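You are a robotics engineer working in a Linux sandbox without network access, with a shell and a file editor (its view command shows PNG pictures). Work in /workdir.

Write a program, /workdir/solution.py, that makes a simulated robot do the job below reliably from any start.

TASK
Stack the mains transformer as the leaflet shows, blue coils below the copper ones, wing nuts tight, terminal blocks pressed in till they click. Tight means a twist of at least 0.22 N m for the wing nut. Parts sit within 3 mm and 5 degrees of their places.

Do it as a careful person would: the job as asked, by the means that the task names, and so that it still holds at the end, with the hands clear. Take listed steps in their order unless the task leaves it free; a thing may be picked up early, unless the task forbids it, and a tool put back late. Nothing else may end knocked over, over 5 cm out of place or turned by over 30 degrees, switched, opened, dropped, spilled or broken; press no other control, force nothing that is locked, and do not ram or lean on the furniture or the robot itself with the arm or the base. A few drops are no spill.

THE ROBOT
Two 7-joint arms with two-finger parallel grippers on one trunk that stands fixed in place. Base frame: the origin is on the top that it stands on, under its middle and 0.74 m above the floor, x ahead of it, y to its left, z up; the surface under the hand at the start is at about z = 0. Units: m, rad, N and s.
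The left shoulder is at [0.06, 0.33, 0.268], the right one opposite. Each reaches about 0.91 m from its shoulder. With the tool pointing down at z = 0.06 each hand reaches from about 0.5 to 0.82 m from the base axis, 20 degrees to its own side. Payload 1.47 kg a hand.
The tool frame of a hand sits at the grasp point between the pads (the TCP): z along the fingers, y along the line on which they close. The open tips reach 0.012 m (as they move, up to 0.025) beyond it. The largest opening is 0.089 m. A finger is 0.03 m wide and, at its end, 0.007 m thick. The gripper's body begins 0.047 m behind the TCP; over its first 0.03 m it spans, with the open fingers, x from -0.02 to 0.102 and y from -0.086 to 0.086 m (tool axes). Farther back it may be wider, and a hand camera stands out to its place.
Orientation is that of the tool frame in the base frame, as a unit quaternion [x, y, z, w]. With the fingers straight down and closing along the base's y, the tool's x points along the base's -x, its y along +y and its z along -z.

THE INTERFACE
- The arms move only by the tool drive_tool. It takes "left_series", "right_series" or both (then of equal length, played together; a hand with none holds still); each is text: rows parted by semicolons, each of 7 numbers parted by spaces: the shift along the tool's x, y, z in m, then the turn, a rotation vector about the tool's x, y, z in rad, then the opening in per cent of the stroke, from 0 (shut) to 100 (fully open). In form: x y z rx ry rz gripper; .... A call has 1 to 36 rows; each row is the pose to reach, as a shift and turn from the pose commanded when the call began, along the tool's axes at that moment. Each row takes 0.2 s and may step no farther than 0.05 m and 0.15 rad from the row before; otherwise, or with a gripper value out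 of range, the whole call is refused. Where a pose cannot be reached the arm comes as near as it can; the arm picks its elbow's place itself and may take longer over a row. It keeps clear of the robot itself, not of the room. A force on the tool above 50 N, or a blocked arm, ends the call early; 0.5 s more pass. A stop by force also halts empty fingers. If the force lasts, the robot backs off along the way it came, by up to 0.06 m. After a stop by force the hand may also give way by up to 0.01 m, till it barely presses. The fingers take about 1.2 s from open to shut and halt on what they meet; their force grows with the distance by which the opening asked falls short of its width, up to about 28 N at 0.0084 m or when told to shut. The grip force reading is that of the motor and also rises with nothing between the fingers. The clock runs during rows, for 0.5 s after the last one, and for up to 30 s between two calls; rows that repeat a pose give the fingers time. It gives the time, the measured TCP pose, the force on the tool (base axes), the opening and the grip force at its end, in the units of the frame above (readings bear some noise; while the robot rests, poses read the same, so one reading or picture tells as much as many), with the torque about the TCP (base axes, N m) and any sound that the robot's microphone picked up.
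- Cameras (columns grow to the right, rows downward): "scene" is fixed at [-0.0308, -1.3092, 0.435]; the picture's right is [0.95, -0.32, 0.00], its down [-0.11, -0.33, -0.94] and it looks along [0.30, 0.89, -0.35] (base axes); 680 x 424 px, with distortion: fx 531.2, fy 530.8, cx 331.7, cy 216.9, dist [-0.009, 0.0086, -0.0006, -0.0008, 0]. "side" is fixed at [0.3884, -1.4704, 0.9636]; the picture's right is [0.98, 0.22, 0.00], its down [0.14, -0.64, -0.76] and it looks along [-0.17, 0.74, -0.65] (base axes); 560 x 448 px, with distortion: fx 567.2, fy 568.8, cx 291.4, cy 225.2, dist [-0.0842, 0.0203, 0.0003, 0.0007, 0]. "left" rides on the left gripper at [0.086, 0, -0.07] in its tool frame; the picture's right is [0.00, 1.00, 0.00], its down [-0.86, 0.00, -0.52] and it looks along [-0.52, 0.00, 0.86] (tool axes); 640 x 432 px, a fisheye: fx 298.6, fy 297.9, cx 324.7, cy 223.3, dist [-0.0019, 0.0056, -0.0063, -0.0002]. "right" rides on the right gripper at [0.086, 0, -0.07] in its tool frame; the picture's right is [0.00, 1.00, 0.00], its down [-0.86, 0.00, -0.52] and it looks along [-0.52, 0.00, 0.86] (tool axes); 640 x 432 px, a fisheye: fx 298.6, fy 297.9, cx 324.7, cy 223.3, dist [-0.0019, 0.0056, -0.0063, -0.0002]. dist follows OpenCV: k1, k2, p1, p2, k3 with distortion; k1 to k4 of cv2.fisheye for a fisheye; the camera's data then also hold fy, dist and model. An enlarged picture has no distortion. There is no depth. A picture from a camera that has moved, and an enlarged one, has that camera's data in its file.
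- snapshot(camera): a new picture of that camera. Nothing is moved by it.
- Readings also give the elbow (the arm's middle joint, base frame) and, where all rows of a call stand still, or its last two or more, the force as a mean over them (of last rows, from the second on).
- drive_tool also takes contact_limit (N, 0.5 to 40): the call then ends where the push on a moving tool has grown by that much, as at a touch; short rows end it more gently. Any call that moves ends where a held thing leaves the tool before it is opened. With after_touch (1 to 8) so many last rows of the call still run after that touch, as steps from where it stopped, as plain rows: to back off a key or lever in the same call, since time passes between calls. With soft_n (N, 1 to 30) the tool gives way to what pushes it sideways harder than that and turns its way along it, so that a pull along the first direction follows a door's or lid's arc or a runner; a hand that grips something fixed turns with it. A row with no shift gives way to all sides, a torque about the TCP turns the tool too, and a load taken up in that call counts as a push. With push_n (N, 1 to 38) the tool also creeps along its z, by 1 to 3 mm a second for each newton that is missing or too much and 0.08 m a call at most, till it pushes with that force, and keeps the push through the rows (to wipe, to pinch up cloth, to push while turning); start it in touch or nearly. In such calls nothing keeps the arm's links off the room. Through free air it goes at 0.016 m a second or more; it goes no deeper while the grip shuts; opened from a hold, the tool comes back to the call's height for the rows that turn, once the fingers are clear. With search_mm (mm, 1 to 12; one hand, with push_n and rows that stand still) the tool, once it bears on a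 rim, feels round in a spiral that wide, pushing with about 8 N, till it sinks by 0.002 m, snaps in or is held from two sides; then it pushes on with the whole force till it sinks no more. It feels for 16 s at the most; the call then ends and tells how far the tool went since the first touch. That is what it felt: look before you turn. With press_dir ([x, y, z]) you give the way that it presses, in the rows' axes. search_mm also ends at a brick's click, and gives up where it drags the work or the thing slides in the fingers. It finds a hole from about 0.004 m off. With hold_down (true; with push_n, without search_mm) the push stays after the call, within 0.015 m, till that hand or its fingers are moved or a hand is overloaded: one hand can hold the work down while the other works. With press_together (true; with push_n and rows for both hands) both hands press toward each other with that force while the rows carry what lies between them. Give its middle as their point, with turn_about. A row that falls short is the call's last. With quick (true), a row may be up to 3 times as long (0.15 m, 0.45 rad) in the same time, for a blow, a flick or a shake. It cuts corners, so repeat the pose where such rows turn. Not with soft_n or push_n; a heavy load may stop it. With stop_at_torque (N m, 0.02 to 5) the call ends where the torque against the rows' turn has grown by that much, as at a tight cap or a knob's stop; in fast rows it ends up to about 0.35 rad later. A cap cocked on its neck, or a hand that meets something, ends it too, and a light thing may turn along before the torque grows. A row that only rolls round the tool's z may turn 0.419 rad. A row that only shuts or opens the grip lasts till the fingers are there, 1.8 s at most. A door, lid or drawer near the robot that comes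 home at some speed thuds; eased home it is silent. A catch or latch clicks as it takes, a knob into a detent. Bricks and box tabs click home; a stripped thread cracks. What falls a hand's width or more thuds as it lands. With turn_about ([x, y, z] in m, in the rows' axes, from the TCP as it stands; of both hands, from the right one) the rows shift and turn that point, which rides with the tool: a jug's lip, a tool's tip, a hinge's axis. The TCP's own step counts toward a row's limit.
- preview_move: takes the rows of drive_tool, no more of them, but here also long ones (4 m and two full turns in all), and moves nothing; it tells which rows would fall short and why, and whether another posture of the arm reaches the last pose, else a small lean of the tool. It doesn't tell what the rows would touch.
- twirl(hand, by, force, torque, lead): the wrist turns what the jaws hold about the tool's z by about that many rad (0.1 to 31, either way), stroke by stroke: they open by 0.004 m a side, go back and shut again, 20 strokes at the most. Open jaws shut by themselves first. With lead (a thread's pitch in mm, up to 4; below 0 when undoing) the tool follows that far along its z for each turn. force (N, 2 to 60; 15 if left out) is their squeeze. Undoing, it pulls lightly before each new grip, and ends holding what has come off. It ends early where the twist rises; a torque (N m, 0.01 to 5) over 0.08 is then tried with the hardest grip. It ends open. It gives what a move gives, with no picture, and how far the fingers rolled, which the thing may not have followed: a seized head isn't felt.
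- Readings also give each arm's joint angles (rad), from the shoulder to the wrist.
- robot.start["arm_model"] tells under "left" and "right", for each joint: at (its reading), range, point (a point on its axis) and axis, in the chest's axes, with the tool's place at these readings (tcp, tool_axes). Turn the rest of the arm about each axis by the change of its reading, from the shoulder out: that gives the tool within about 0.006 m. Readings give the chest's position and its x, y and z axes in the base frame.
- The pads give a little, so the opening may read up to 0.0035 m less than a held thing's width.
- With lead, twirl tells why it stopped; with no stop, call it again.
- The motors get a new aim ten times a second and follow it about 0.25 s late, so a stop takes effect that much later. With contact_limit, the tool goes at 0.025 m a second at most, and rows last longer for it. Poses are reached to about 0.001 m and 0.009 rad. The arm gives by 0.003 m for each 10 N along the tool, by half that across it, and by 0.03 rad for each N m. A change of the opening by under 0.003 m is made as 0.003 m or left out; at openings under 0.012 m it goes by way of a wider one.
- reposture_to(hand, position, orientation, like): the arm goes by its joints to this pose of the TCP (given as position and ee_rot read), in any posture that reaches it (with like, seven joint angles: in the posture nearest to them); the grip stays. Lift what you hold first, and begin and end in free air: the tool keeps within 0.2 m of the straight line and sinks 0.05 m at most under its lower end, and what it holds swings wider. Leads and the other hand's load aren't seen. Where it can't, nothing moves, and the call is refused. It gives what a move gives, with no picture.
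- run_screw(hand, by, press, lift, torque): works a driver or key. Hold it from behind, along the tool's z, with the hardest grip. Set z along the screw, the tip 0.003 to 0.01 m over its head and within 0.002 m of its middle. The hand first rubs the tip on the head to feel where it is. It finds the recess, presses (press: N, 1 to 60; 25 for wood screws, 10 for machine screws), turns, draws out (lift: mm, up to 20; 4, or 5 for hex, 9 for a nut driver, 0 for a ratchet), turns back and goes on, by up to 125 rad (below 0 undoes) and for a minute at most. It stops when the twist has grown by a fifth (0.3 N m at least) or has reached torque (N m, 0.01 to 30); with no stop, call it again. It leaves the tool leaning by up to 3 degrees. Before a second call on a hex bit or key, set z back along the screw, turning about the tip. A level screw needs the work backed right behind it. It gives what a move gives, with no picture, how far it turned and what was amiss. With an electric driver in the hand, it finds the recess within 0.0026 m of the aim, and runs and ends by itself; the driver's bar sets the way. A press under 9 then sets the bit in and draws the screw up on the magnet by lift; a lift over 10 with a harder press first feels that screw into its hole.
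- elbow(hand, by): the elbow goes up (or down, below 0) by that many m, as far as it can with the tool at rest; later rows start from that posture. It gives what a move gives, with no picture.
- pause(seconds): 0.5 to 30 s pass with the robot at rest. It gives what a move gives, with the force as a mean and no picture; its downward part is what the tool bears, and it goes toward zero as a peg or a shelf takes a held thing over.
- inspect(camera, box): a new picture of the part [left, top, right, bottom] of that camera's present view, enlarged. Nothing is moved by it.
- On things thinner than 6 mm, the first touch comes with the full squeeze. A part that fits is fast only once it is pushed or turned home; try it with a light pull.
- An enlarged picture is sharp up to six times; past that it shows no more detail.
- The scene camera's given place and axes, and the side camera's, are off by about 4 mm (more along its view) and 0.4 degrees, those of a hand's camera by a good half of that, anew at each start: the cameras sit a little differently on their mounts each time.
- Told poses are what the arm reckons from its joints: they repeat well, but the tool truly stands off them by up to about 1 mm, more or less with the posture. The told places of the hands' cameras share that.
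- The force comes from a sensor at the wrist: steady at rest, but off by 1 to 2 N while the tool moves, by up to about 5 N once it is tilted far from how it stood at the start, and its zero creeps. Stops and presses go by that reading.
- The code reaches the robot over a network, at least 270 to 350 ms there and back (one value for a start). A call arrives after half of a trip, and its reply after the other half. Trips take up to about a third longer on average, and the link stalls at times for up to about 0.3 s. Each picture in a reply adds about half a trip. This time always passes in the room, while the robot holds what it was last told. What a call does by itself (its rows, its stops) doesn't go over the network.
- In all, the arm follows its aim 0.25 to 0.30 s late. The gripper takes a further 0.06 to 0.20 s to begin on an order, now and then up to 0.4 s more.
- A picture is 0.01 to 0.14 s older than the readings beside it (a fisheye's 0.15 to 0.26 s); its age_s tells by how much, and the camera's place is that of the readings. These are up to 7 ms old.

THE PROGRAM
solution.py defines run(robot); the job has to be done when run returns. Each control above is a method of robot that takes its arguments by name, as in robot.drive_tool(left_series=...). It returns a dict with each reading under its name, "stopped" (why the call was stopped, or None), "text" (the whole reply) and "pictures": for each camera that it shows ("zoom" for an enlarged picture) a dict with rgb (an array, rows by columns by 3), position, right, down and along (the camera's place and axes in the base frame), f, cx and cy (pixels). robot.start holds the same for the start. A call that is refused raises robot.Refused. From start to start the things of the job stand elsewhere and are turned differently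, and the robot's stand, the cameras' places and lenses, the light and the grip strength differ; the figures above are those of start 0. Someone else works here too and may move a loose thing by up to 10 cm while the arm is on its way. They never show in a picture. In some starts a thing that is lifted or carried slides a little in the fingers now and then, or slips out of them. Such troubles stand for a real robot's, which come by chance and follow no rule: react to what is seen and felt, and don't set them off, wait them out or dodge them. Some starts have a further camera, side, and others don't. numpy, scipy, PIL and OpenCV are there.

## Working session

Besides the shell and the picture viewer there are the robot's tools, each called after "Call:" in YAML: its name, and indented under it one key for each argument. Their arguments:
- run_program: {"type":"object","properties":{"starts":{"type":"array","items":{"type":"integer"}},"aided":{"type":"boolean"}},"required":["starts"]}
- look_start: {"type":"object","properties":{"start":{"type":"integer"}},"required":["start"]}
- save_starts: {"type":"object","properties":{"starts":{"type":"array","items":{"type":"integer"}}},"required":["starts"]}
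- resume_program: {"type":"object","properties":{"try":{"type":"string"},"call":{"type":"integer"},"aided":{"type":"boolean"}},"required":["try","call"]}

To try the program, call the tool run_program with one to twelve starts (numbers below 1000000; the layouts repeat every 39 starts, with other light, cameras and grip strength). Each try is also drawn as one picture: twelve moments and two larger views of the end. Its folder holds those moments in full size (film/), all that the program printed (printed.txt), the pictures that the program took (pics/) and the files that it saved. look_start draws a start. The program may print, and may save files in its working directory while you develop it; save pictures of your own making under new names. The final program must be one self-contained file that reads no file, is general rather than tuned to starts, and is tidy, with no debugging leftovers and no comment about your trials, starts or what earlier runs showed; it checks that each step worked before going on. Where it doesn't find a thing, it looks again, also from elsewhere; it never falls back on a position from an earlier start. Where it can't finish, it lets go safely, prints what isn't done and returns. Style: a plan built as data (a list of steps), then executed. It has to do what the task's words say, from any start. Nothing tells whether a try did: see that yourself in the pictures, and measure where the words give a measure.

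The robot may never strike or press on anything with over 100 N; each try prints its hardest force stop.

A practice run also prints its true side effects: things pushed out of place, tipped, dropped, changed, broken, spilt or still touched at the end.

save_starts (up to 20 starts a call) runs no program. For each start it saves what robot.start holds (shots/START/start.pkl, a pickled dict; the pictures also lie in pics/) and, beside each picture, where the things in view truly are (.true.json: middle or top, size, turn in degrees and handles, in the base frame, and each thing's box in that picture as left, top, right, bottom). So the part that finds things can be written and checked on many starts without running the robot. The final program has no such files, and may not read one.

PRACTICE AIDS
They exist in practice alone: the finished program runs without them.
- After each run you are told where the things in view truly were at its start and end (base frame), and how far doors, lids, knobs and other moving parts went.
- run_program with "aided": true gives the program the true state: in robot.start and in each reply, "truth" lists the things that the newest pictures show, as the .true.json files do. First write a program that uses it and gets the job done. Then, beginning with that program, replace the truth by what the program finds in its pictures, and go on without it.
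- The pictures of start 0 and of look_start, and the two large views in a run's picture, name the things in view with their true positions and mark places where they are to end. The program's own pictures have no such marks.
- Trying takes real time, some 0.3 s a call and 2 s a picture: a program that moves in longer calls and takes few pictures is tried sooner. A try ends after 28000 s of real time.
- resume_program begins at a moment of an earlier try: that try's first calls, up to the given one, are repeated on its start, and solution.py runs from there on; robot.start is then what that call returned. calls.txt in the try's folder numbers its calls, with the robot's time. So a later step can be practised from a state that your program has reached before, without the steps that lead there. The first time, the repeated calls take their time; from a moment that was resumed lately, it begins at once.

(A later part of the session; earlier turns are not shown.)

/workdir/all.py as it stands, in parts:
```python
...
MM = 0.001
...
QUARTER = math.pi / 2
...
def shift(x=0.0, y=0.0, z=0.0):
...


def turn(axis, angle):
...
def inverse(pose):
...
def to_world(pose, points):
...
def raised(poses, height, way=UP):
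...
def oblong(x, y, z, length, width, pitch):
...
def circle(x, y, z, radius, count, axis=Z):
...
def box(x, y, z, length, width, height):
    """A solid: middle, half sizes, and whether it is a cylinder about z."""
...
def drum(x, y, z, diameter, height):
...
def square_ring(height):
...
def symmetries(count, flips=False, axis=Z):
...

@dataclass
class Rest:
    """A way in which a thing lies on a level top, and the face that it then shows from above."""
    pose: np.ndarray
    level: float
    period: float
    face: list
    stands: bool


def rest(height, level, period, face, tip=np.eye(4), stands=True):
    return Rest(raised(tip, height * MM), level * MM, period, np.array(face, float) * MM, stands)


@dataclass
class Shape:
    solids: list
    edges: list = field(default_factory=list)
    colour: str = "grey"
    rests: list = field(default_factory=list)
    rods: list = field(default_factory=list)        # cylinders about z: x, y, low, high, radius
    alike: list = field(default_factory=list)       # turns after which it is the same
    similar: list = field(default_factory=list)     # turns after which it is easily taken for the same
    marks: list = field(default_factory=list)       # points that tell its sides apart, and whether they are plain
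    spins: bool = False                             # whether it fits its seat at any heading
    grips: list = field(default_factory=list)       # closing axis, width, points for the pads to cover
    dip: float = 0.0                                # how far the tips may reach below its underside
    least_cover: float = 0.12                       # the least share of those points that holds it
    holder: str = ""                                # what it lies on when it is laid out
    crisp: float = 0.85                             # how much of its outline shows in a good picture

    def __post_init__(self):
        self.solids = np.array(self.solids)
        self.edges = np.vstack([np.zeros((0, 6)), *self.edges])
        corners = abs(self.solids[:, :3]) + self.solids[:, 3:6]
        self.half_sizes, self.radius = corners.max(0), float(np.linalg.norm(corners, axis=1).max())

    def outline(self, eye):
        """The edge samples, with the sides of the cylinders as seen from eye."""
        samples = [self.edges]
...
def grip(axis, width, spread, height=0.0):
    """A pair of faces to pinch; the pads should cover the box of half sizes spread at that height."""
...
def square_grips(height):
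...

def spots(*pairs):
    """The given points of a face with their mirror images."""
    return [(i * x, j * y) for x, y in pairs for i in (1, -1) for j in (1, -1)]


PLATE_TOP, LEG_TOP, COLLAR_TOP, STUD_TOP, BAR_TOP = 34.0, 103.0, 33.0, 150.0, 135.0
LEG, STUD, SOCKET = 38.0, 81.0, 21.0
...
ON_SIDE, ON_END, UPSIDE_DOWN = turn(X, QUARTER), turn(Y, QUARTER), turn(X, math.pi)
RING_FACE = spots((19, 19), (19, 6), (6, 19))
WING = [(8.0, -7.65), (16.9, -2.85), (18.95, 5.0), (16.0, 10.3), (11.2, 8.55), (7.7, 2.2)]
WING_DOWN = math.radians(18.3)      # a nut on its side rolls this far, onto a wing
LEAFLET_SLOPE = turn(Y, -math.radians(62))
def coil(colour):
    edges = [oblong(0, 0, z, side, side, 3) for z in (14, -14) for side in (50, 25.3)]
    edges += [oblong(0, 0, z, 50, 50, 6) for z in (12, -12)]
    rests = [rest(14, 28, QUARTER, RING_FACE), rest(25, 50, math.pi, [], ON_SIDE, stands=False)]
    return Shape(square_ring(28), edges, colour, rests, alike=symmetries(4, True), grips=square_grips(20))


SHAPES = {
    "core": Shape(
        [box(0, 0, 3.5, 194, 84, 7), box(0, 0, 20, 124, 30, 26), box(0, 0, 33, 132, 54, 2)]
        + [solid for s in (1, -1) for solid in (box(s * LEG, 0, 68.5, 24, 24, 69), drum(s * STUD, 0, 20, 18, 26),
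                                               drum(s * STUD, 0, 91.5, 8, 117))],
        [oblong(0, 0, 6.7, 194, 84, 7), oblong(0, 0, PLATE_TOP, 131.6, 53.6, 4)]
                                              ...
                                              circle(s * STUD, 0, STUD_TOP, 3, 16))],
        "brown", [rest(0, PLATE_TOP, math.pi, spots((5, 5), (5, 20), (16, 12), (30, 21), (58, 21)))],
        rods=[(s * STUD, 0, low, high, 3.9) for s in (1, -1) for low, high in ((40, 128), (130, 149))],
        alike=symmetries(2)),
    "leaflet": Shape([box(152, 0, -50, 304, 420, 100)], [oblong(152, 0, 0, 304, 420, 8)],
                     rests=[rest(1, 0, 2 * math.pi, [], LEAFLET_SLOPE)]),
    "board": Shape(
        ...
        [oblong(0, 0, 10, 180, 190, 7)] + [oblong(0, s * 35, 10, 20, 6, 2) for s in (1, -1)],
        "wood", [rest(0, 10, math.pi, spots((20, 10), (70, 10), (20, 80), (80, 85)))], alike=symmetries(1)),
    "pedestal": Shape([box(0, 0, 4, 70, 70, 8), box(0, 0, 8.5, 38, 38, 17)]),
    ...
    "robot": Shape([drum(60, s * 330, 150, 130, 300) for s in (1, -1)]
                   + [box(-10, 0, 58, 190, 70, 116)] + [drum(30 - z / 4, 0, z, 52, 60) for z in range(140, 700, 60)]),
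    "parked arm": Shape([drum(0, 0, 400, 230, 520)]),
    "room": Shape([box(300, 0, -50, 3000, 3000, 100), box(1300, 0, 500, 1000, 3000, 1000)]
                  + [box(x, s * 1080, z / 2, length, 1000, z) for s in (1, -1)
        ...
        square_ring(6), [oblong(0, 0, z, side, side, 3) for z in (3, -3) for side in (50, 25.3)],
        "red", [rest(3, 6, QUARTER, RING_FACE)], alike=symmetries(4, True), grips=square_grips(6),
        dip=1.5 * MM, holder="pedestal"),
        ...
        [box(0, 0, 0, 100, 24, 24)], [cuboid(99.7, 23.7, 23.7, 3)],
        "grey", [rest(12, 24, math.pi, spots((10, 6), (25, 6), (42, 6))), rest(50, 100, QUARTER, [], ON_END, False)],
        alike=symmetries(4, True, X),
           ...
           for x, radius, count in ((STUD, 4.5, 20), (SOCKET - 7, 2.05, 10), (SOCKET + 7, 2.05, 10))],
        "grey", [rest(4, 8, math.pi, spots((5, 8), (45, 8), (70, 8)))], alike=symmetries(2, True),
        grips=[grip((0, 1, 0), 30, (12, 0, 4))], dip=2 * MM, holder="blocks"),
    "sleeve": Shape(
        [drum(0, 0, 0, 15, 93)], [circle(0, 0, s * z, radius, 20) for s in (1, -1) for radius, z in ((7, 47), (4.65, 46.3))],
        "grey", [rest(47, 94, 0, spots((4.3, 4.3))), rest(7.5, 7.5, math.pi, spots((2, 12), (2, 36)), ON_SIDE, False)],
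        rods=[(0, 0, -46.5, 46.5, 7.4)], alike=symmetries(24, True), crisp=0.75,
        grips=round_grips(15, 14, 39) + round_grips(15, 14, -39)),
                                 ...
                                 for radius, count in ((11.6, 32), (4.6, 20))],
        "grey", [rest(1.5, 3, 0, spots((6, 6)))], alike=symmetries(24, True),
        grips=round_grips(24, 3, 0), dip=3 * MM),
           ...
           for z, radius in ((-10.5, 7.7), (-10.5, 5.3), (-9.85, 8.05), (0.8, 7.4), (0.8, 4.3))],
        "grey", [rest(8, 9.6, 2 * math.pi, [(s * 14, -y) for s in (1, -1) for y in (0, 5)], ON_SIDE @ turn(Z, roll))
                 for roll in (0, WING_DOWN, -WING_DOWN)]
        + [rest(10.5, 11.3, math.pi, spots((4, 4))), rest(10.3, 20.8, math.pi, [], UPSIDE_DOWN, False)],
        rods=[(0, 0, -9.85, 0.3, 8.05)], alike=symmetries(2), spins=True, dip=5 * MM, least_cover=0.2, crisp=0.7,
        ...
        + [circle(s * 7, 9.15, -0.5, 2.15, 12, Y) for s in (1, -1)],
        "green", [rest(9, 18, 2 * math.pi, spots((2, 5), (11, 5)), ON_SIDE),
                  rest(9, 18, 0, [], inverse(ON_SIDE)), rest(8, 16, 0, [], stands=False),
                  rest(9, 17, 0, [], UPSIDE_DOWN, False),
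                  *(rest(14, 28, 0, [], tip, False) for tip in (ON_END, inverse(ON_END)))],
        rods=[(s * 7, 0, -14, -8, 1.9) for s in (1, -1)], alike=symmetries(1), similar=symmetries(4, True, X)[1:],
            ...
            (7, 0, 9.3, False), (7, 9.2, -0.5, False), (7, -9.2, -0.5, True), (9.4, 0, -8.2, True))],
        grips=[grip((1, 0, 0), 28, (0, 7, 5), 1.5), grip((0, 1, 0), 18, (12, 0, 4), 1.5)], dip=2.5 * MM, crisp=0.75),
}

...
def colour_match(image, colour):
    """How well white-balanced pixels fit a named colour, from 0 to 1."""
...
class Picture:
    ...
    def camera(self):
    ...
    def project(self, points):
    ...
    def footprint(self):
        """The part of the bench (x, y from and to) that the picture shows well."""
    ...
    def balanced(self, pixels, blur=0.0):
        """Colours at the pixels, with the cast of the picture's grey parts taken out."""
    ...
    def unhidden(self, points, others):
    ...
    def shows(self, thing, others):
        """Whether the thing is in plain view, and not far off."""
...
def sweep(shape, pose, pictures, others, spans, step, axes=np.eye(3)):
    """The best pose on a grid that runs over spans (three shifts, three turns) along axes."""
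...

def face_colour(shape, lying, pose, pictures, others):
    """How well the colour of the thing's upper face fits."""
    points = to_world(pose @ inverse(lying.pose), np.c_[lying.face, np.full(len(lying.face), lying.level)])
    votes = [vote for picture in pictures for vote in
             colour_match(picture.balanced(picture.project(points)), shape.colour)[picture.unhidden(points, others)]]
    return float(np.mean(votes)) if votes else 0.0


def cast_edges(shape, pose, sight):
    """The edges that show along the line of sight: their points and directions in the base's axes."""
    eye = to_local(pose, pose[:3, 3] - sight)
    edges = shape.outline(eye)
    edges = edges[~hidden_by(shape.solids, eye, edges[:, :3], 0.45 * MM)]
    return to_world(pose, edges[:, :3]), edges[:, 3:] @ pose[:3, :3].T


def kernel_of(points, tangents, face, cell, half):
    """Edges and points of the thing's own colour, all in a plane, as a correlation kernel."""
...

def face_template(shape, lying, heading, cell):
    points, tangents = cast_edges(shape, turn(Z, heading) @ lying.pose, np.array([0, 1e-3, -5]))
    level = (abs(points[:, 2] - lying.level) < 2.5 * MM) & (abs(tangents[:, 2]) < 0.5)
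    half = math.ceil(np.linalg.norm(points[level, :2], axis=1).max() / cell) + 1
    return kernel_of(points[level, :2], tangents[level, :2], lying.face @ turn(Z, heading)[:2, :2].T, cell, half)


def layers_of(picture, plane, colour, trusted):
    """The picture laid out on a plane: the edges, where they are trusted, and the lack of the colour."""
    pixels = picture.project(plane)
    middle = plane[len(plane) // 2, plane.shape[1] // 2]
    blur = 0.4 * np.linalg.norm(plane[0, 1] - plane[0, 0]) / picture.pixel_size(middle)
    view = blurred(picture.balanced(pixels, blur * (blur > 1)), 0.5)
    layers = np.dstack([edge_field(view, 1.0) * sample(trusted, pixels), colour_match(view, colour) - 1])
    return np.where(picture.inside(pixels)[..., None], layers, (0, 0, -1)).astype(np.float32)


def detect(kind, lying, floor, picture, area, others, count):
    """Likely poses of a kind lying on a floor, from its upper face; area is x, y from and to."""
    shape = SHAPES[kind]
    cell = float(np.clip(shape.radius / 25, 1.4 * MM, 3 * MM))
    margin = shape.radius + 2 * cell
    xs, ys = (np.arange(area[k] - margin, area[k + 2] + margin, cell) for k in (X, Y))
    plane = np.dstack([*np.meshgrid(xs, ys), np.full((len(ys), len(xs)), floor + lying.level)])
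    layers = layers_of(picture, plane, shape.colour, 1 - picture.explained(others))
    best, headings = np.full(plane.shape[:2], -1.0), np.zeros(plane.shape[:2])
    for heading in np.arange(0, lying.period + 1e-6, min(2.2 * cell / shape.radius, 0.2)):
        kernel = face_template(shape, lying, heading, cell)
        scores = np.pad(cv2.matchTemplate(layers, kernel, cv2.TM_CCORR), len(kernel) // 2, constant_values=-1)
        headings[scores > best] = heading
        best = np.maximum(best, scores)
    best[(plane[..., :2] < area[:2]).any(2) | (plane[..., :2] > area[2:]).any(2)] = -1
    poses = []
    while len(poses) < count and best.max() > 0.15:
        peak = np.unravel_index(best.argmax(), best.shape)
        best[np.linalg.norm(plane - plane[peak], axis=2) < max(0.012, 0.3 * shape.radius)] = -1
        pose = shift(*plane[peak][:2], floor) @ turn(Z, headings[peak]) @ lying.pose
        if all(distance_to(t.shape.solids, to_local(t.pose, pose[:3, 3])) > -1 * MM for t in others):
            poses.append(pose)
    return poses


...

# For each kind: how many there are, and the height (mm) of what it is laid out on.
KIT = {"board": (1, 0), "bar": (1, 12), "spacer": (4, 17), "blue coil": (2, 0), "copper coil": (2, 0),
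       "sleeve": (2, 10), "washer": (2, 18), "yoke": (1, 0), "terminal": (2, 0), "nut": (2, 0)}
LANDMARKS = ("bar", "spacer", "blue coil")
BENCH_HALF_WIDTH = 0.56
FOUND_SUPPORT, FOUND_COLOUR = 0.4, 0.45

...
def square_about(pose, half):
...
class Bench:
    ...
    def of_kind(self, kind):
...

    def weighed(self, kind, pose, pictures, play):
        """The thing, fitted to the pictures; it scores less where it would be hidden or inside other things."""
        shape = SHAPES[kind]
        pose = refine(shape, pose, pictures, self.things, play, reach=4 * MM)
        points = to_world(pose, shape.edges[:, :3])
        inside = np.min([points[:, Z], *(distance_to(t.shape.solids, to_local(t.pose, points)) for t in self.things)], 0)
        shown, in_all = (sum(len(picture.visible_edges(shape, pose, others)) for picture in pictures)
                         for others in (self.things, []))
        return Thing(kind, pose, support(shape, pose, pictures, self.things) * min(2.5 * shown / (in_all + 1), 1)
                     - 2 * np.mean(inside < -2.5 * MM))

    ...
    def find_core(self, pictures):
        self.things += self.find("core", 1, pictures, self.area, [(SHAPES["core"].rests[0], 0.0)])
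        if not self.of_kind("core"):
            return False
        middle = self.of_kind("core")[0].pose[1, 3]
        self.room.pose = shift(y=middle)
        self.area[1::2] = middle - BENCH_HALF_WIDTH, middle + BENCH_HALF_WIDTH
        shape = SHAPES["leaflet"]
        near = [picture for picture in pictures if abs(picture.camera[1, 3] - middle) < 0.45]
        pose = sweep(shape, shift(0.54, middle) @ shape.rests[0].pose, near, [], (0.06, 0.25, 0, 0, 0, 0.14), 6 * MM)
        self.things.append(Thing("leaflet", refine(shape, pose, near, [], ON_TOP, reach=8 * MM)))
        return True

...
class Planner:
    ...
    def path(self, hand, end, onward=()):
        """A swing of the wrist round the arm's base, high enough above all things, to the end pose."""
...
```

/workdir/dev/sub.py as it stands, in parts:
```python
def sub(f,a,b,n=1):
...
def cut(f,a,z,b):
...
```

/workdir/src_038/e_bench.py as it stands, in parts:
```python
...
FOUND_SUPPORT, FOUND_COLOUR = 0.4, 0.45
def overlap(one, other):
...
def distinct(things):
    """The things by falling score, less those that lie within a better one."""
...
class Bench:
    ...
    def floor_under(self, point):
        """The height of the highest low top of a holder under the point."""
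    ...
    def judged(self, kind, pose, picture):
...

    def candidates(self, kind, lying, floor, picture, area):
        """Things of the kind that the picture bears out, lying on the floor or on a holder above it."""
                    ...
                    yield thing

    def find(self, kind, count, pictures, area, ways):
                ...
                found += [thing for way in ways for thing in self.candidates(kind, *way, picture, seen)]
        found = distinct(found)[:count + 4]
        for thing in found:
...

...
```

```bash
cd /workdir && cat dev/hooks.py dev/t35.py dev/off.py dev/sub.py dev/drops.py dev/few.py build.py dev/lg.sh; cat dev/t36.py
```

```text
# ---- dev hooks
import time as _time, pickle as _pickle, traceback as _tb, os as _os
_LOG=open('log.txt','w'); _T0=_time.time(); _ST={'calls':0,'clock':0,'n':0,'truth':None}
np.set_printoptions(suppress=True,precision=2,linewidth=200)
_os.makedirs('v',exist_ok=True)
def log(*a):
    _LOG.write('[%d %.0f %.0fs] '%(_ST['calls'],_ST['clock'],_time.time()-_T0)+' '.join(str(x) for x in a)+'\n');_LOG.flush()
def _d(T):
    return '(%.1f %.1f %.1f y%.1f t%.1f)'%(*(T[:3,3]*1e3),math.degrees(math.atan2(T[1,0],T[0,0])),math.degrees(math.acos(min(1,np.abs(T[2,:3]).max()))))
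def _tool(T):
    return '(%.1f %.1f %.1f h%.0f l%.0f)'%(*(T[:3,3]*1e3),math.degrees(math.atan2(T[0,1],-T[1,1])),math.degrees(lean_of(T)))
class _Robot:
    def __init__(s,r): s._r=r; s.start=r.start; s.Refused=r.Refused
    def __getattr__(s,n):
        f=getattr(s._r,n)
        def g(**k):
            _ST['calls']+=1
            try: r=f(**k)
            except s._r.Refused as e:
                log('REFUSED',n,e);raise
            _ST['clock']=r.get('clock',_ST['clock'])
            if 'truth' in r and r['truth']: _ST['truth']=r['truth']
            if n=='preview_move':
                if 'fall short' in r['text']: log('  preview:',r['text'][:40]+' ... '+r['text'][-170:].replace('\n',' '))
            elif n not in('inspect','snapshot'):
                h=k.get('hand') or ('left' if 'left_series' in k else 'right')
                T=make_pose(Rotation.from_quat(r[h+'_ee_rot']).as_matrix(),r[h+'_position'])
                opt={a:b for a,b in k.items() if 'series' not in a and a not in('like','orientation','position')}
                rows=k[h+'_series'].count(';')+1 if h+'_series' in k else ''
                ex={a:b for a,b in r.items() if a not in s.start and 'joints allow' not in a and a!='truth' and 'mean force' not in a and not a.startswith('stopped')}
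                log('   .',n[:5],h[0],rows,opt or '',_tool(T),'op %.1f'%(r[h+'_opening']*1e3),'g%.0f'%r[h+'_gripper_force'],'F',r[h+'_ft_force'],'Tz',r[h+'_wrist_torque'][2],'Q'+','.join('%.1f'%q for q in r[h+'_joint angles'])+' e%.0f'%(r[h+'_elbow'][2]*100),(r['stopped'] or '').replace('the force on the tool changed by as much as was asked; the commanded pose now lies on the row','contact').replace(' hand)',')')[:110],ex or '')
            return r
        return g
def _wrap(cls,name,before=None,after=None):
    f=getattr(cls,name,None)
    if f is None: return
    def g(*a,**k):
        c=before(*a,**k) if before else None
        try: r=f(*a,**k)
        except Trouble as e:
            if not hasattr(e,'seen'): e.seen=1; log('TROUBLE in',name,':',e)
            raise
        if after: after(r,c,*a,**k)
        return r
    setattr(cls,name,g)
def _draw(pic,thing,pose,others):
    im=(255*(pic.image/255)**.8).astype(np.uint8).copy()
    e=pic.visible_edges(thing.shape,pose,others)
    for u in pic.project(to_world(pose,e[:,:3])): cv2.circle(im,(int(u[0]*16),int(u[1]*16)),20,(255,0,255),-1,cv2.LINE_AA,4)
    return im
def _keep(pic):
    ok,jpg=cv2.imencode('.jpg',pic.data['rgb'],[1,95])
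    return dict({k:v for k,v in pic.data.items() if k!='rgb'},jpg=jpg,tool=pic.tool,opening=pic.opening,mount=pic.hand.mount_error,in_hand=pic.hand.in_hand)
def _measured(r,c,w,thing,pictures,*a,**k):
    _ST['n']+=1;n=_ST['n'];others=w.bench.besides(thing)
    D=thing.pose[:3,3]-c[:3,3]
    log('  measure#%d'%n,thing.kind,r,'s%.2f'%thing.score,_d(thing.pose),'moved',D*1e3,'%.1fdeg'%math.degrees(angle_between(c,thing.pose)))
    _pickle.dump(dict(kind=thing.kind,before=c,after=thing.pose,args=a,kw=k,pics=[_keep(p) for p in pictures],others=[(t.kind,t.pose) for t in others],load=[i for i,t in enumerate(others) if t is pictures[0].hand.load]),open('v/%03d.pkl'%n,'wb'))
_wrap(Worker,'measure',lambda w,t,*a,**k:t.pose,_measured)
_fit_load=fit_load
def fit_load(shape,gripped,picture,others):
    pose,score,slid=r=_fit_load(shape,gripped,picture,others);_ST['n']+=1;n=_ST['n'];kind=picture.hand.load.kind;t=picture.tool
    log('  LOAD#%d'%n,kind,'SLID' if slid else 'held','s%.2f'%score,(pose-gripped)[:3,3]@t[:3,:3]*1e3,np.degrees(to_twist(inverse(t)@pose@inverse(gripped)@t)[3:]))
    _pickle.dump(dict(kind=kind,before=gripped,after=pose,pics=[_keep(picture)],others=[(t.kind,t.pose) for t in others]),open('v/%03d.pkl'%n,'wb'))
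    return r
_wrap(Planner,'first_leg',lambda *a:_time.time(),lambda r,c,p,t,s:log('LEG',t.kind,_d(t.pose),r.hand.name,'w%.0f'%(r.grip.width*1e3),_tool(t.pose@r.grip.tool),'->',_tool(r.seat.place@r.grip.tool),'last' if r.last else 'stop','%.1fs'%(_time.time()-c)))
_wrap(Worker,'calibrate',lambda w,h:h.calibrated,lambda r,c,w,h:c or log('CALIBRATED',h.name,h.calibrated,to_twist(h.mount_error)*1e3))
_wrap(Bench,'find',None,lambda r,c,b,kind,*a,**k:log('FIND',kind,['%s %.2f'%(_d(t.pose),t.score) for t in r]))
for _n in('take','put','travel','swing','align','fit','straighten','seek','plug','screw','deliver','measure_holder','withdraw','tighten','measure_nut'):
    _wrap(Worker,_n,lambda *a,_n=_n,**k:log(' >',_n) if _n in('put','straighten','seek','plug','screw','withdraw','tighten') else None)
def _near_truth(thing):
    ts=[t for t in (_ST['truth'] or []) if isinstance(t,dict) and 'centre' in t]
    t=min(ts,key=lambda t:np.linalg.norm(np.array(t['centre'])-thing.pose[:3,3]),default=None)
    return t and (t['name'],t['centre'])
def _located(r,c,b,kind,guess,pictures):
    _ST['n']+=1;n=_ST['n']
    log('LOCATE#%d'%n,kind,'guess',_d(guess),'->',_d(r.pose),'slant %.0f s%.2f'%(math.degrees(slant_of(r.shape,r.pose)),r.score),len(pictures),'views %.0fs'%(_time.time()-c),_near_truth(r))
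    _pickle.dump(dict(kind=kind,before=guess,after=r.pose,pics=[_keep(p) for p in pictures],others=[(t.kind,t.pose) for t in b.things]),open('v/%03d.pkl'%n,'wb'))
_wrap(Bench,'locate',lambda *a:_time.time(),_located)
_search=search
def search(kind,pictures,middle,spans,others,*a):
    if spans[0]>.1:
        _ST['n']+=1;n=_ST['n'];log('SEARCH#%d'%n,kind,middle*1e3,len(pictures),'views')
        _pickle.dump(dict(kind=kind,before=shift(*middle),after=shift(*middle),pics=[_keep(p) for p in pictures],others=[(t.kind,t.pose) for t in others]),open('v/%03d.pkl'%n,'wb'))
    return _search(kind,pictures,middle,spans,others,*a)
_W={}
_wrap(Worker,'__init__',None,lambda r,c,w,*a:_W.update(w=w))
def _save_state(*a,**k):
    w=_W['w'];b=w.bench
    _pickle.dump(dict(things=[(t.kind,t.pose,(b.fitted[t].pose,b.fitted[t].holder.kind) if t in b.fitted else False,{k:v for k,v in vars(t).items() if k not in('kind','pose')}) for t in b.things],area=b.area,room=b.room.pose,mount={n:(h.mount_error,h.calibrated) for n,h in w.hands.items()},parked=[h.name for h in w.parked],start={k:v for k,v in w.robot.start.items() if k in('arm_model','chest axes','chest position')},hands={n:(h.aim,h.asked) for n,h in w.hands.items()}),open('v/state%04d.pkl'%_ST['calls'],'wb'))
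_wrap(Planner,'first_leg',_save_state)
def _restore(w,blob):
    import base64
    st=_pickle.loads(base64.b64decode(blob));b=w.bench;b.things=[]
    for k,p,f,x in st['things']:
        t=Thing(k,p);vars(t).update(x);b.things.append(t)
        if f:b.fitted[t]=f
    for t,f in b.fitted.items(): b.fitted[t]=Seat(shift(z=t.level),b.things[1]) if f is True else Seat(f[0],b.of_kind(f[1])[0])
    b.area=st['area'];b.room.pose=st['room']
    for n,(m,c) in st['mount'].items(): w.hands[n].mount_error,w.hands[n].calibrated=m,c
    w.parked={w.hands[n] for n in st['parked']}
    for n,(a,o) in st.get('hands',{}).items(): w.hands[n].aim,w.hands[n].asked=a,o
_run=run
_RESUME=None
def run(robot):
    robot=_Robot(robot)
    if _RESUME:
        import base64
        blob,step,call=_RESUME; st=_pickle.loads(base64.b64decode(blob)); _ST['calls']=call
        print('resumed with',sorted(k for k in robot.start if 'left' not in k and 'right' not in k),list(robot.start['pictures']))
        robot.start=dict(robot.start); 
        for k,v in st.get('start',{}).items(): robot.start.setdefault(k,v)
        robot.start['pictures']=dict(robot.start.get('pictures') or {})
        for n in('left','right'):
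            if n not in robot.start['pictures']: robot.start['pictures'][n]=robot.snapshot(camera=n)['pictures'][n]
        PLAN[:]=[('restore',lambda w:_restore(w,blob))]+PLAN[1+step+(step>16):]
    try: _run(robot)
    except Exception:
        log(_tb.format_exc());print(_tb.format_exc()[-300:])
    _save_state();log('END')
from crop import *
import re,multiprocessing as mp
def spots(kind,pictures,area,others):
    shape=SHAPES[kind];cell=float(np.clip(shape.radius/16,1.3*MM,3*MM));blur=0.45*min(shape.radius,50*MM)/cell
    xs,ys=(np.arange(area[k],area[k+2],cell) for k in (X,Y))
    planes=np.stack(np.meshgrid(xs,ys,np.arange(0.01,0.16,0.02)),-1).transpose(2,0,1,3)
    total,count=np.zeros((2,*planes.shape[:3]))
    for picture in pictures:
        trusted=1-picture.explained(others)
        for k,plane in enumerate(planes):
            layers=layers_of(picture,plane,shape.colour,trusted)
            e=layers[...,:2]
            pix=picture.project(plane)
            seen=picture.inside(pix)*sample(trusted,pix)[...,0]
            crowd=blurred(np.hypot(*e.transpose(2,0,1)),blur)-np.linalg.norm(blurred(e,blur),axis=2)
            col=blurred((1+layers[...,2])*seen.astype(np.float32),blur*.7)
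            total[k]+=np.sqrt(np.maximum(crowd,0)*col);count[k]+=blurred(seen.astype(np.float32),blur)
    best=total/(count+0.7)
    while best.max()>0:
        peak=np.unravel_index(best.argmax(),best.shape);s=best.max()
        best[np.linalg.norm((planes-planes[peak])*(1,1,.4),axis=-1)<max(shape.radius,.025)]=-1
        yield planes[peak],s
cases=[]
for f in sorted(glob.glob('/workdir/runs/03[5678]*/log.txt')):
    run=f.split('/')[3];L=open(f).read()
    for m in re.finditer(r'SEARCH#(\d+) ([a-z ]+) \[',L):
        n=int(m.group(1));k=m.group(2)
        x=re.search(r'LOCATE#%d .*-> \((\S+) (\S+) (\S+) .* s(\S+) '%(n+1),L)
        t=np.array([float(x.group(i)) for i in(1,2,3)])/1e3 if x and float(x.group(4))>.6 else None
        if (run,n)==('037_start12',97): t=np.array([.377,-.283,.149])
        if (run,n)==('038_start15',101): t=np.array([.261,-.322,.017])
        if run=='038_start4': t=np.array([.1476,-.08,.01]) if n in(28,47) else None
        if t is not None: cases.append((run,n,k,t))
def one(c):
    run,n,k,t=c;d,pics,oth=loadm(run,n);t0=time.time()
    g=list(itertools.islice(spots(k,pics,square_about(d['before'],.2),oth),8))
    return '%s#%d %-11s %3.0fs z%.0f '%(run[1:].replace('_start','.'),n,k,time.time()-t0,t[2]*1e3)+' '.join(('*%.0f/%.0f:'%(1e3*np.linalg.norm((p-t)[:2]),1e3*(p-t)[2]) if np.linalg.norm((p-t)[:2])<.03 else '')+'%.2f'%s for p,s in g)
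if __name__=='__main__':
    for o in mp.Pool(2).imap(one,[c for c in cases if len(sys.argv)<2 or c[2] in sys.argv[1:]]): print(o,flush=True)
import sys,pickle,time;sys.path+=['/workdir','/workdir/dev']
import glob
src=''.join(open(f).read() for f in sorted(glob.glob('/workdir/src/*.py')))
exec(compile(src,'/workdir/all.py','exec')); open('/workdir/all.py','w').write(src)
from mont import mont
np.set_printoptions(suppress=True,precision=2,linewidth=200)
class FH:
    mount_error=np.eye(4);load=None
def load(f,hand=None):
    h=hand or FH();out=[]
    for d in pickle.load(open(f,'rb')):
        h.pose=make_pose(d['R'],d['p']);h.opening=d['opening']
        if 'mount' in d: h.mount_error=d['mount']
        p=Picture(d,h);p.tag=d['tag'];out.append(p)
    return out
def draw(pic,things,others=(),k=1,gam=.8,crop=None):
    im=cv2.resize((255*(pic.image/255)**gam).astype(np.uint8),None,fx=k,fy=k,interpolation=cv2.INTER_CUBIC)
    for t in things:
        e=pic.visible_edges(t.shape,t.pose,[o for o in others if o is not t])
        for u in (pic.project(to_world(t.pose,e[:,:3]))+.5)*k-.5: cv2.circle(im,(int(u[0]*16),int(u[1]*16)),16,(255,0,255),-1,cv2.LINE_AA,4)
    return im
NAMES={'transformer core':'core','iron yoke':'yoke','clamp bar':'bar','fibre spacer':'spacer','primary coil':'blue coil','secondary coil':'copper coil','stud sleeve':'sleeve','steel washer':'washer','wing nut':'nut'}
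def desc(T): return '%.1f %.1f %.1f yaw %.1f'%(*(T[:3,3]*1e3),math.degrees(math.atan2(T[1,0],T[0,0])))
import json
from PIL import Image
MOUNT=make_pose(np.stack([[0,1,0],[-0.8572,0,-0.515],[-0.515,0,0.8572]],1),(0.086,0,-0.07))
def runpic(d,n,hand=None,opening=0.0887,mount=None):
    f=glob.glob(f'/workdir/runs/{d}/pics/{n:03d}_*.json')[0];j=json.load(open(f));j['rgb']=np.array(Image.open(f[:-4]+'png').convert('RGB'))
    h=hand or FH();h.opening=opening
    R=Rotation.from_matrix(np.stack([j['right'],j['down'],j['along']],1)).as_matrix()
    h.pose=make_pose(R,j['position'])@inverse(MOUNT if mount is None else mount)
    return Picture(j,h)
def state(d,call=None):
    f=sorted(glob.glob(f'/workdir/runs/{d}/v/state*.pkl'))[0] if call is None else f'/workdir/runs/{d}/v/state{call:04d}.pkl'
    st=pickle.load(open(f,'rb'));return [Thing(k,p) for k,p,*_ in st['things']],st
def sub(f,a,b,n=1):
    f=f if '/' in f else __import__('glob').glob(f'/workdir/src/{f}*.py')[0]
    s=open(f).read(); assert a in s,(f,a); open(f,'w').write(s.replace(a,b,n))
def cut(f,a,z,b):
    "replace from the start of a up to (not including) z"
    f=f if '/' in f else __import__('glob').glob(f'/workdir/src/{f}*.py')[0]
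    s=open(f).read(); i=s.index(a); j=s.index(z,i+1) if z else len(s); open(f,'w').write(s[:i]+b+s[j:])
# ---- dev: opens the fingers at a random moment of a carry, to practise the recovery
_D=dict(rows=None,rng=None,done=set(),p=_DROP_P if '_DROP_P' in globals() else 0.5)
def _arm_drop(r,c,w,leg):
    if _D['rng'] is None: _D['rng']=np.random.default_rng(int(abs(w.robot.start['pictures']['scene']['position'][0])*1e6) if 'scene' in w.robot.start['pictures'] else 1)
    _D['rows']=None
    if id(leg.thing) not in _D['done'] and leg.thing.kind not in _D['done'] and _D['rng'].random()<_D['p']:
        _D['rows']=_D['rng'].uniform(0.15,1.0)
    _D['done'].add(id(leg.thing))
_wrap(Worker,'take',None,_arm_drop)
_drive=Hand.drive
def _dropping(self,rows,trust=.35,**o):
    if self.load and _D['rows'] is not None and not o and len(rows)>4:
        k=min(int(_D['rows']*len(rows)),len(rows)-1);_D['rows']=None;_D['done'].add(self.load.kind)
        rows=(rows+rows[-1:]*3)[:min(k+3,36)];ser=self.series(rows);key=list(ser)[0];R=[r.split() for r in ser[key].split(';')]
        for r in R[k:]: r[6]='%.2f'%min(100,100*(self.opening+.012)/STROKE)
        self.asked=self.opening+.012
        self.read(self.robot.drive_tool(**{key:';'.join(' '.join(r) for r in R)}));log('DROPPED',self.load.kind,'at',_tool(rows[k]))
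        raise Lost('dropped')
    return _drive(self,rows,trust,**o)
Hand.drive=_dropping
LEGS_A_PART=6
import glob,sys,base64,pickle
# build.py [hooks] [other dev files] [RUN:CALL]  -- RUN:CALL embeds runs/RUN/v/stateCALL.pkl for resume_program
src=''.join(open(f).read() for f in sorted(glob.glob('/workdir/src/*.py')))
for extra in sys.argv[1:]:
    if ':' in extra:
        run,call=extra.split(':')[:2]; f=glob.glob(f'/workdir/runs/{run}*/v/state{int(call):04d}.pkl')[0]; raw=open(f,'rb').read()
        step=sum(bool(t[2]) for t in pickle.loads(raw)['things']) if extra.count(':')==1 else int(extra.split(':')[2])
        src+=f'\n_RESUME=({base64.b64encode(raw)!r},{step},{int(call)})\n'; print('resume',f,'at step',step)
    else: src+='\n\n'+open(f'/workdir/dev/{extra}.py').read()
compile(src,'solution.py','exec');open('/workdir/solution.py','w').write(src);print(len(src.splitlines()),'lines')
#!/bin/bash
# lg.sh RUN [startS]: log without drive lines and failed alternatives
grep -h -v -E '\] +\. |nut False s0.[0-5]' /workdir/runs/$(printf %03d $1)_${2:-*}/log.txt | cut -c1-150
from off import *
ims=[]
for d in sys.argv[1:]:
    things,st=state(d);L=[t for t in things if t.kind=='leaflet'][0];print(d,desc(L.pose),math.degrees(math.atan2(L.pose[1,1],L.pose[0,1]))-90,desc(things[1].pose))
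    c=[]
    for f in sorted(glob.glob(f'/workdir/runs/{d}/pics/0[0-3]*_*.json')):
        n=int(f.split('/')[-1].split('_')[0])
        if n==0 or not(f.endswith('left.json') or f.endswith('right.json')): continue
        p=runpic(d,n);c.append((abs(p.camera[1,3]-L.pose[1,3]),p))
    for _,p in sorted(c,key=lambda x:x[0])[:2]: ims.append(draw(p,[L]))
mont(ims,'/workdir/pics/m1.png',2,1)
```

```bash
cd /workdir && cat > /tmp/e1.py <<'EOF'
import sys;sys.path.append('dev')
from sub import *
cut('b','@dataclass\nclass Rest:','@dataclass\nclass Shape:','''@dataclass
class Rest:
    """A way in which a thing lies on a level top; it stands if it is also put down that way."""
    pose: np.ndarray
    stands: bool


def rest(height, tip=np.eye(4), stands=True):
    return Rest(raised(tip, height * MM), stands)


@dataclass
class Face:
    """What a thing shows from above in its first rest: a level, and points of its colour there."""
    level: float
    period: float
    points: np.ndarray


def face(level, period, *pairs):
    """The points are given without their mirror images."""
    points = [(i * x, j * y) for x, y in pairs for i in (1, -1) for j in (1, -1)]
    return Face(level * MM, period, np.array(points, float) * MM)


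''')
sub('b','''    rests: list = field(default_factory=list)
''','''    face: Face = None
    rests: list = field(default_factory=list)
''')
cut('b','def spots(*pairs):','PLATE_TOP, LEG_TOP','')
sub('b','RING_FACE = spots((19, 19), (19, 6), (6, 19))','RING_FACE = ((19, 19), (19, 6), (6, 19))')
sub('b','''    rests = [rest(14, 28, QUARTER, RING_FACE), rest(25, 50, math.pi, [], ON_SIDE, stands=False)]
    return Shape(square_ring(28), edges, colour, rests, alike=symmetries(4, True), grips=square_grips(20))''',
'''    return Shape(square_ring(28), edges, colour, face(28, QUARTER, *RING_FACE), [rest(14), rest(25, ON_SIDE, False)],
                 alike=symmetries(4, True), grips=square_grips(20))''')
sub('b','''"brown", [rest(0, PLATE_TOP, math.pi, spots((5, 5), (5, 20), (16, 12), (30, 21), (58, 21)))],''',
'''"brown", face(PLATE_TOP, math.pi, (5, 5), (5, 20), (16, 12), (30, 21), (58, 21)), [rest(0)],''')
sub('b','''    "leaflet": Shape([box(152, 0, -50, 304, 420, 100)], [oblong(152, 0, 0, 304, 420, 8)],
                     rests=[rest(1, 0, 2 * math.pi, [], LEAFLET_SLOPE)]),''',
'''    "leaflet": Shape([box(152, 0, -50, 304, 420, 100), box(76, 0, -90, 152, 420, 180)],
                     [oblong(152, 0, 0, 304, 420, 8)], rests=[rest(1, LEAFLET_SLOPE)]),''')
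sub('b','''"wood", [rest(0, 10, math.pi, spots((20, 10), (70, 10), (20, 80), (80, 85)))], alike''','''"wood", face(10, math.pi, (20, 10), (70, 10), (20, 80), (80, 85)), [rest(0)], alike''')
sub('b','''                   + [box(-10, 0, 58, 190, 70, 116)] + [drum(30 - z / 4, 0, z, 52, 60) for z in range(140, 700, 60)]),''',
'''                   + [drum(0, 0, 30, 92, 60), box(-12, 0, 88, 186, 58, 56)]
                   + [drum(30 - z / 4, 0, z, 52, 60) for z in range(140, 700, 60)]),''')
sub('b','box(1300, 0, 500, 1000, 3000, 1000)','box(1200, 0, 500, 1000, 3000, 1000)')
sub('b','"red", [rest(3, 6, QUARTER, RING_FACE)],','"red", face(6, QUARTER, *RING_FACE), [rest(3)],')
sub('b','''"grey", [rest(12, 24, math.pi, spots((10, 6), (25, 6), (42, 6))), rest(50, 100, QUARTER, [], ON_END, False)],''',
'''"grey", face(24, math.pi, (10, 6), (25, 6), (42, 6)), [rest(12), rest(50, ON_END, False)],''')
sub('b','''"grey", [rest(4, 8, math.pi, spots((5, 8), (45, 8), (70, 8)))],''','''"grey", face(8, math.pi, (5, 8), (45, 8), (70, 8)), [rest(4)],''')
sub('b','''        [drum(0, 0, 0, 15, 93)], [circle(0, 0, s * z, radius, 20) for s in (1, -1) for radius, z in ((7, 47), (4.65, 46.3))],
        "grey", [rest(47, 94, 0, spots((4.3, 4.3))), rest(7.5, 7.5, math.pi, spots((2, 12), (2, 36)), ON_SIDE, False)],''',
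'''        [drum(0, 0, 0, 15, 93)],
        [circle(0, 0, s * z, radius, 20) for s in (1, -1) for radius, z in ((7, 47), (4.65, 46.3))],
        "grey", face(94, 0, (4.3, 4.3)), [rest(47), rest(7.5, ON_SIDE, False)],''')
sub('b','''"grey", [rest(1.5, 3, 0, spots((6, 6)))],''','''"grey", face(3, 0, (6, 6)), [rest(1.5)],''')
sub('b','''        "grey", [rest(8, 9.6, 2 * math.pi, [(s * 14, -y) for s in (1, -1) for y in (0, 5)], ON_SIDE @ turn(Z, roll))
                 for roll in (0, WING_DOWN, -WING_DOWN)]
        + [rest(10.5, 11.3, math.pi, spots((4, 4))), rest(10.3, 20.8, math.pi, [], UPSIDE_DOWN, False)],''',
'''        "grey", Face(9.6 * MM, 2 * math.pi, MM * np.array([(s * 14, -y) for s in (1, -1) for y in (0, 5)])),
        [rest(8, ON_SIDE @ turn(Z, roll)) for roll in (0, WING_DOWN, -WING_DOWN)]
        + [rest(10.5), rest(10.3, UPSIDE_DOWN, False), rest(7, turn(X, math.radians(122)), False)],''')
sub('b','''        "green", [rest(9, 18, 2 * math.pi, spots((2, 5), (11, 5)), ON_SIDE),
                  rest(9, 18, 0, [], inverse(ON_SIDE)), rest(8, 16, 0, [], stands=False),
                  rest(9, 17, 0, [], UPSIDE_DOWN, False),
                  *(rest(14, 28, 0, [], tip, False) for tip in (ON_END, inverse(ON_END)))],''',
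'''        "green", face(18, 2 * math.pi, (2, 5), (11, 5)),
        [rest(9, ON_SIDE), rest(9, inverse(ON_SIDE)), rest(8, stands=False), rest(9, UPSIDE_DOWN, False),
         rest(14, ON_END, False), rest(14, inverse(ON_END), False)],''')
# vision: faces
cut('c','def face_colour(','def cast_edges(','''def face_colour(shape, pose, picture, others):
    """How well the colour of the thing's upper face fits."""
    spots, level = shape.face.points, shape.face.level
    points = to_world(pose @ inverse(shape.rests[0].pose), np.c_[spots, np.full(len(spots), level)])
    votes = colour_match(picture.balanced(picture.project(points)), shape.colour)[picture.unhidden(points, others)]
    return float(votes.sum() / max(len(votes), 1))


''')
cut('c','def face_template(','def layers_of(','''def face_template(shape, heading, cell):
    points, tangents = cast_edges(shape, turn(Z, heading) @ shape.rests[0].pose, np.array([0, 1e-3, -5]))
    level = (abs(points[:, 2] - shape.face.level) < 2.5 * MM) & (abs(tangents[:, 2]) < 0.5)
    half = math.ceil(np.linalg.norm(points[level, :2], axis=1).max() / cell) + 1
    spots = shape.face.points @ turn(Z, heading)[:2, :2].T
    return kernel_of(points[level, :2], tangents[level, :2], spots, cell, half)


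''')
sub('c','def detect(kind, lying, floor, picture, area, others, count):\n    """Likely poses of a kind lying on a floor,','def detect(kind, floor, picture, area, others, count):\n    """Likely poses of a kind laid out on a floor,')
sub('c','floor + lying.level)])','floor + shape.face.level)])')
sub('c','np.arange(0, lying.period + 1e-6,','np.arange(0, shape.face.period + 1e-6,')
sub('c','face_template(shape, lying, heading, cell)','face_template(shape, heading, cell)')
sub('c','@ turn(Z, headings[peak]) @ lying.pose','@ turn(Z, headings[peak]) @ shape.rests[0].pose')
# bench
cut('e','    def candidates(self','        found = distinct(found)[:count + 4]','''    def candidates(self, kind, floor, picture, area):
        """Things of the kind that the picture bears out, laid out on the floor."""
        shape = SHAPES[kind]
        for pose in detect(kind, floor, picture, area, self.things, 8):
            borne = shape.holder or abs(self.floor_under(pose[:3, 3]) - floor) < 2 * MM
            if borne and face_colour(shape, pose, picture, self.things) > FOUND_COLOUR / 2:
                thing = self.judged(kind, pose, picture)
                if thing.score > FOUND_SUPPORT and face_colour(shape, thing.pose, picture, self.things) > FOUND_COLOUR:
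                    yield thing

    def find(self, kind, count, pictures, places):
        """The likeliest things of the kind; places are pairs of a floor and an area."""
        found = []
        for picture, (floor, area) in itertools.product(pictures if count else [], places):
            seen = overlap(overlap(area, picture.footprint()), picture.camera[1, 3] + np.array([-9, -0.22, 9, 0.22]))
            if min(seen[2:] - seen[:2]) > 0.02:
                found += self.candidates(kind, floor, picture, seen)
''')
EOF
python3 /tmp/e1.py && cat dev/t31.py dev/crop.py && grep -n "find_kit" -A 18 src/e_bench.py | head -40
```

```text
from off import *
d=sys.argv[1];P=np.array([float(v) for v in sys.argv[2:4]]+[18])*1e-3;kind=sys.argv[4]
things,st=state(d)
b=Bench();b.things=[t for t in things if gap_between(t.pose,shift(*P))>.02 or t.kind!=kind];b.area=st['area']
sh=SHAPES[kind]
for n in map(int,sys.argv[5:]):
    h=FH();f=glob.glob(f'/workdir/runs/{d}/pics/{n:03d}_*.json')[0];h.mount_error=st['mount']['left' if 'left' in f else 'right'][0]
    p=runpic(d,n,h);print('pic',n,'px %.2f'%(p.pixel_size(P)*1e3),p.footprint(),p.camera[:3,3])
    for lying in sh.rests[:3]:
      for floor in (0,.01):
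        for pose in detect(kind,lying,floor,p,square_about(shift(*P),.03),b.things,2):
            t=b.judged(kind,pose,p)
            print('  ',floor,desc(pose),'col %.2f'%face_colour(sh,lying,pose,[p],b.things),'->',desc(t.pose),'s %.2f'%t.score)
from vm import *
def crops(pics,things,oth,S=.07,N=400):
    ims=[]
    for p in pics:
        P=things[0].pose[:3,3];u=p.project(P);h=S/2/p.pixel_size(P);k=N/2/h
        im=cv2.warpAffine(p.image,np.array([[k,0,N/2-u[0]*k],[0,k,N/2-u[1]*k]]),(N,N),flags=cv2.INTER_CUBIC).clip(0,255).astype(np.uint8)
        for t in things:
            e=p.visible_edges(t.shape,t.pose,[o for o in oth if o is not t])
            for v in (p.project(to_world(t.pose,e[:,:3]))-u)*k+N/2: cv2.circle(im,(int(v[0]*16),int(v[1]*16)),18,(255,0,255),-1,cv2.LINE_AA,4)
        ims.append(im)
    return ims
141:    def find_kit(self, kinds, pictures):
142-        """Looks for what is missing of the kinds, as they are laid out; tells whether all are there now."""
143-        for kind in kinds:
144-            shape, (count, floor) = SHAPES[kind], KIT[kind]
145-            for thing in self.find(kind, count - len(self.of_kind(kind)), pictures, self.area,
146-                                   [(shape.rests[0], floor * MM)]):
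147-                self.things.append(thing)
148-                if shape.holder:
149-                    self.things.append(Thing(shape.holder, raised(thing.pose, -thing.pose[2, 3])))
150-            for board in self.of_kind("board"):
151-                if sum(side * np.sign(to_local(board.pose, thing.pose[:3, 3])[Y])
152-                       for name, side in (("sleeve", 1), ("washer", -1)) for thing in self.of_kind(name)) < 0:
153-                    board.pose = board.pose @ turn(Z, math.pi)
154-        return all(len(self.of_kind(kind)) == KIT[kind][0] for kind in kinds)
155-
156-    def free_spots(self, thing, near):
157-        """Bare places on the bench for the thing, spread out, the best first."""
158-        xs, ys = np.arange(0.14, 0.52, 0.02), np.arange(self.area[1] + 0.1, self.area[3] - 0.1, 0.02)
159-        points = np.array(list(itertools.product(xs, ys, [5 * MM])))
```

```bash
cd /workdir && cat > /tmp/e2.py <<'EOF'
import sys;sys.path.append('dev')
from sub import *
cut('e','# For each kind: how many','LANDMARKS','''# For each kind: how many there are, and the heights (mm) of what it may be laid out on.
KIT = {"board": (1, [0]), "bar": (1, [12]), "spacer": (4, [17]), "blue coil": (2, [0]), "copper coil": (2, [0]),
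       "sleeve": (2, [10]), "washer": (2, [18]), "yoke": (1, [0]), "terminal": (2, [0, 10]), "nut": (2, [0, 10])}
''')
sub('e','FOUND_SUPPORT, FOUND_COLOUR = 0.4, 0.45','FOUND_SUPPORT, FOUND_COLOUR = {"grey": 0.4, "green": 0.3}, 0.45')
cut('e','    def candidates(self','    def weighed(','''    def candidates(self, kind, floor, picture):
        """Things of the kind in the picture, laid out on the floor: the bench, their own holder or the board."""
        shape, strip = SHAPES[kind], picture.camera[1, 3] + np.array([-9, -0.22, 9, 0.22])
        area = overlap(overlap(self.area, picture.footprint()), strip)
        for board in self.of_kind("board") if floor and not shape.holder else []:
            area = overlap(area, square_about(board.pose, board.shape.radius))
        for pose in detect(kind, floor, picture, area, self.things, 8) if min(area[2:] - area[:2]) > 0.02 else []:
            borne = shape.holder or bool(floor) == bool(self.floor_under(pose[:3, 3]))
            if borne and face_colour(shape, pose, picture, self.things) > FOUND_COLOUR / 2:
                thing = self.judged(kind, pose, picture)
                if thing.score > shape.least and face_colour(shape, thing.pose, picture, self.things) > FOUND_COLOUR:
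                    yield thing

    def find(self, kind, count, pictures, floors):
        """The likeliest things of the kind, as they are laid out on one of the floors."""
        found = distinct([thing for picture in pictures * bool(count) for floor in floors
                          for thing in self.candidates(kind, floor * MM, picture)])[:count + 4]
        for thing in found:
            views = [self.judged(kind, thing.pose, picture).score for picture in pictures
                     if picture.shows(thing, self.things)]
            thing.score = float(np.mean([thing.score, *views]))
        return [thing for thing in distinct(found)[:count] if thing.score > thing.shape.least]

''')
sub('e','FOUND_SUPPORT, FOUND_COLOUR = {"grey": 0.4, "green": 0.3}, 0.45','FOUND_COLOUR = 0.45')
sub('b','''    crisp: float = 0.85                             # how much of its outline shows in a good picture
''','''    crisp: float = 0.85                             # how much of its outline shows in a good picture
    least: float = 0.4                              # the support by which it counts as found from afar
''')
sub('b',''', grip((0, 1, 0), 18, (12, 0, 4), 1.5)], dip=2.5 * MM, crisp=0.75),''',''', grip((0, 1, 0), 18, (12, 0, 4), 1.5)],
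        dip=2.5 * MM, crisp=0.75, least=0.3),''')
sub('e','self.find("core", 1, pictures, self.area, [(SHAPES["core"].rests[0], 0.0)])','self.find("core", 1, pictures, [0])')
sub('e','sweep(shape, shift(0.54, middle) @ shape.rests[0].pose, near, [], (0.06, 0.25, 0, 0, 0, 0.14), 6 * MM)','sweep(shape, shift(0.51, middle) @ shape.rests[0].pose, near, [], (0.08, 0.25, 0, 0, 0, 0.2), 6 * MM)')
sub('e','''            shape, (count, floor) = SHAPES[kind], KIT[kind]
            for thing in self.find(kind, count - len(self.of_kind(kind)), pictures, self.area,
                                   [(shape.rests[0], floor * MM)]):''','''            shape, (count, floors) = SHAPES[kind], KIT[kind]
            for thing in self.find(kind, count - len(self.of_kind(kind)), pictures, floors):''')
EOF
python3 /tmp/e2.py && ls runs/038_start13/pics | head -30; grep -h "FIND" runs/038_start13/log.txt | head -30 | cut -c1-200
```

```text
000_left.json
000_left.png
000_right.json
000_right.png
000_scene.json
000_scene.png
000_side.json
000_side.png
007_left.json
007_left.png
011_left.json
011_left.png
017_right.json
017_right.png
020_right.json
020_right.png
024_right.json
024_right.png
028_right.json
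028_right.png
034_zoom.json
034_zoom.png
038_zoom.json
038_zoom.png
042_zoom.json
042_zoom.png
045_zoom.json
045_zoom.png
054_zoom.json
054_zoom.png
[22 42 53s] FIND core ['(369.6 -82.0 -0.0 y7.0 t0.0) 0.74']
[22 42 78s] FIND bar ['(223.9 -65.8 16.0 y85.7 t0.0) 1.06']
[22 42 97s] FIND spacer ['(269.0 207.4 20.0 y81.9 t0.0) 0.99', '(256.3 125.4 20.0 y82.1 t0.0) 0.99', '(351.1 196.1 20.0 y81.6 t0.0) 0.98', '(339.1 113.3 20.0 y81.6 t0.0) 0.98']
[22 42 111s] FIND blue coil ['(442.3 224.7 14.0 y34.4 t0.0) 1.01', '(141.8 204.7 14.0 y53.2 t0.0) 1.01']
[50 122 179s] FIND core ['(369.7 -82.1 0.0 y7.2 t0.0) 0.74']
[50 122 204s] FIND board ['(373.2 -332.4 0.0 y87.0 t0.0) 1.04']
[50 122 228s] FIND bar ['(223.4 -66.1 16.0 y85.8 t0.0) 1.06']
[50 122 251s] FIND spacer ['(256.8 124.8 20.0 y82.0 t0.0) 0.99', '(269.0 207.4 20.0 y81.8 t0.0) 0.99', '(351.6 195.1 20.0 y81.4 t0.0) 0.98', '(339.4 112.5 20.0 y81.5 t0.0) 0.98']
[50 122 271s] FIND blue coil ['(442.7 223.3 14.0 y34.1 t0.0) 1.00', '(142.4 204.4 14.0 y53.1 t0.0) 1.00']
[50 122 294s] FIND copper coil ['(147.9 -418.4 14.0 y44.2 t0.0) 0.96', '(141.5 -220.1 14.0 y56.5 t0.0) 0.94']
[50 122 301s] FIND sleeve ['(440.9 -276.4 57.0 y0.0 t0.0) 1.12', '(434.5 -395.1 57.0 y0.0 t0.0) 1.07']
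[50 122 310s] FIND washer ['(304.5 -388.7 19.5 y-0.0 t0.0) 1.09', '(311.2 -268.9 19.5 y-0.0 t0.0) 1.07']
[50 122 333s] FIND yoke ['(450.6 31.7 12.0 y33.1 t0.0) 0.86']
[50 122 359s] FIND terminal ['(300.3 -510.5 9.0 y96.9 t0.0) 0.44', '(417.4 -200.8 9.0 y-108.0 t0.0) 0.42']
[50 122 387s] FIND nut ['(151.6 15.6 8.0 y-20.2 t0.0) 0.66']
[99 255 423s] FIND board []
[99 255 423s] FIND bar []
[99 255 423s] FIND spacer []
[99 255 423s] FIND blue coil []
[99 255 423s] FIND copper coil []
[99 255 423s] FIND sleeve []
[99 255 423s] FIND washer []
[99 255 423s] FIND yoke []
[99 255 423s] FIND terminal []
[99 255 487s] FIND nut []
[931 2142 1915s] FIND nut ['(339.4 -619.7 8.0 y2.1 t0.0) 0.40']
[987 2302 2040s] FIND nut []
```

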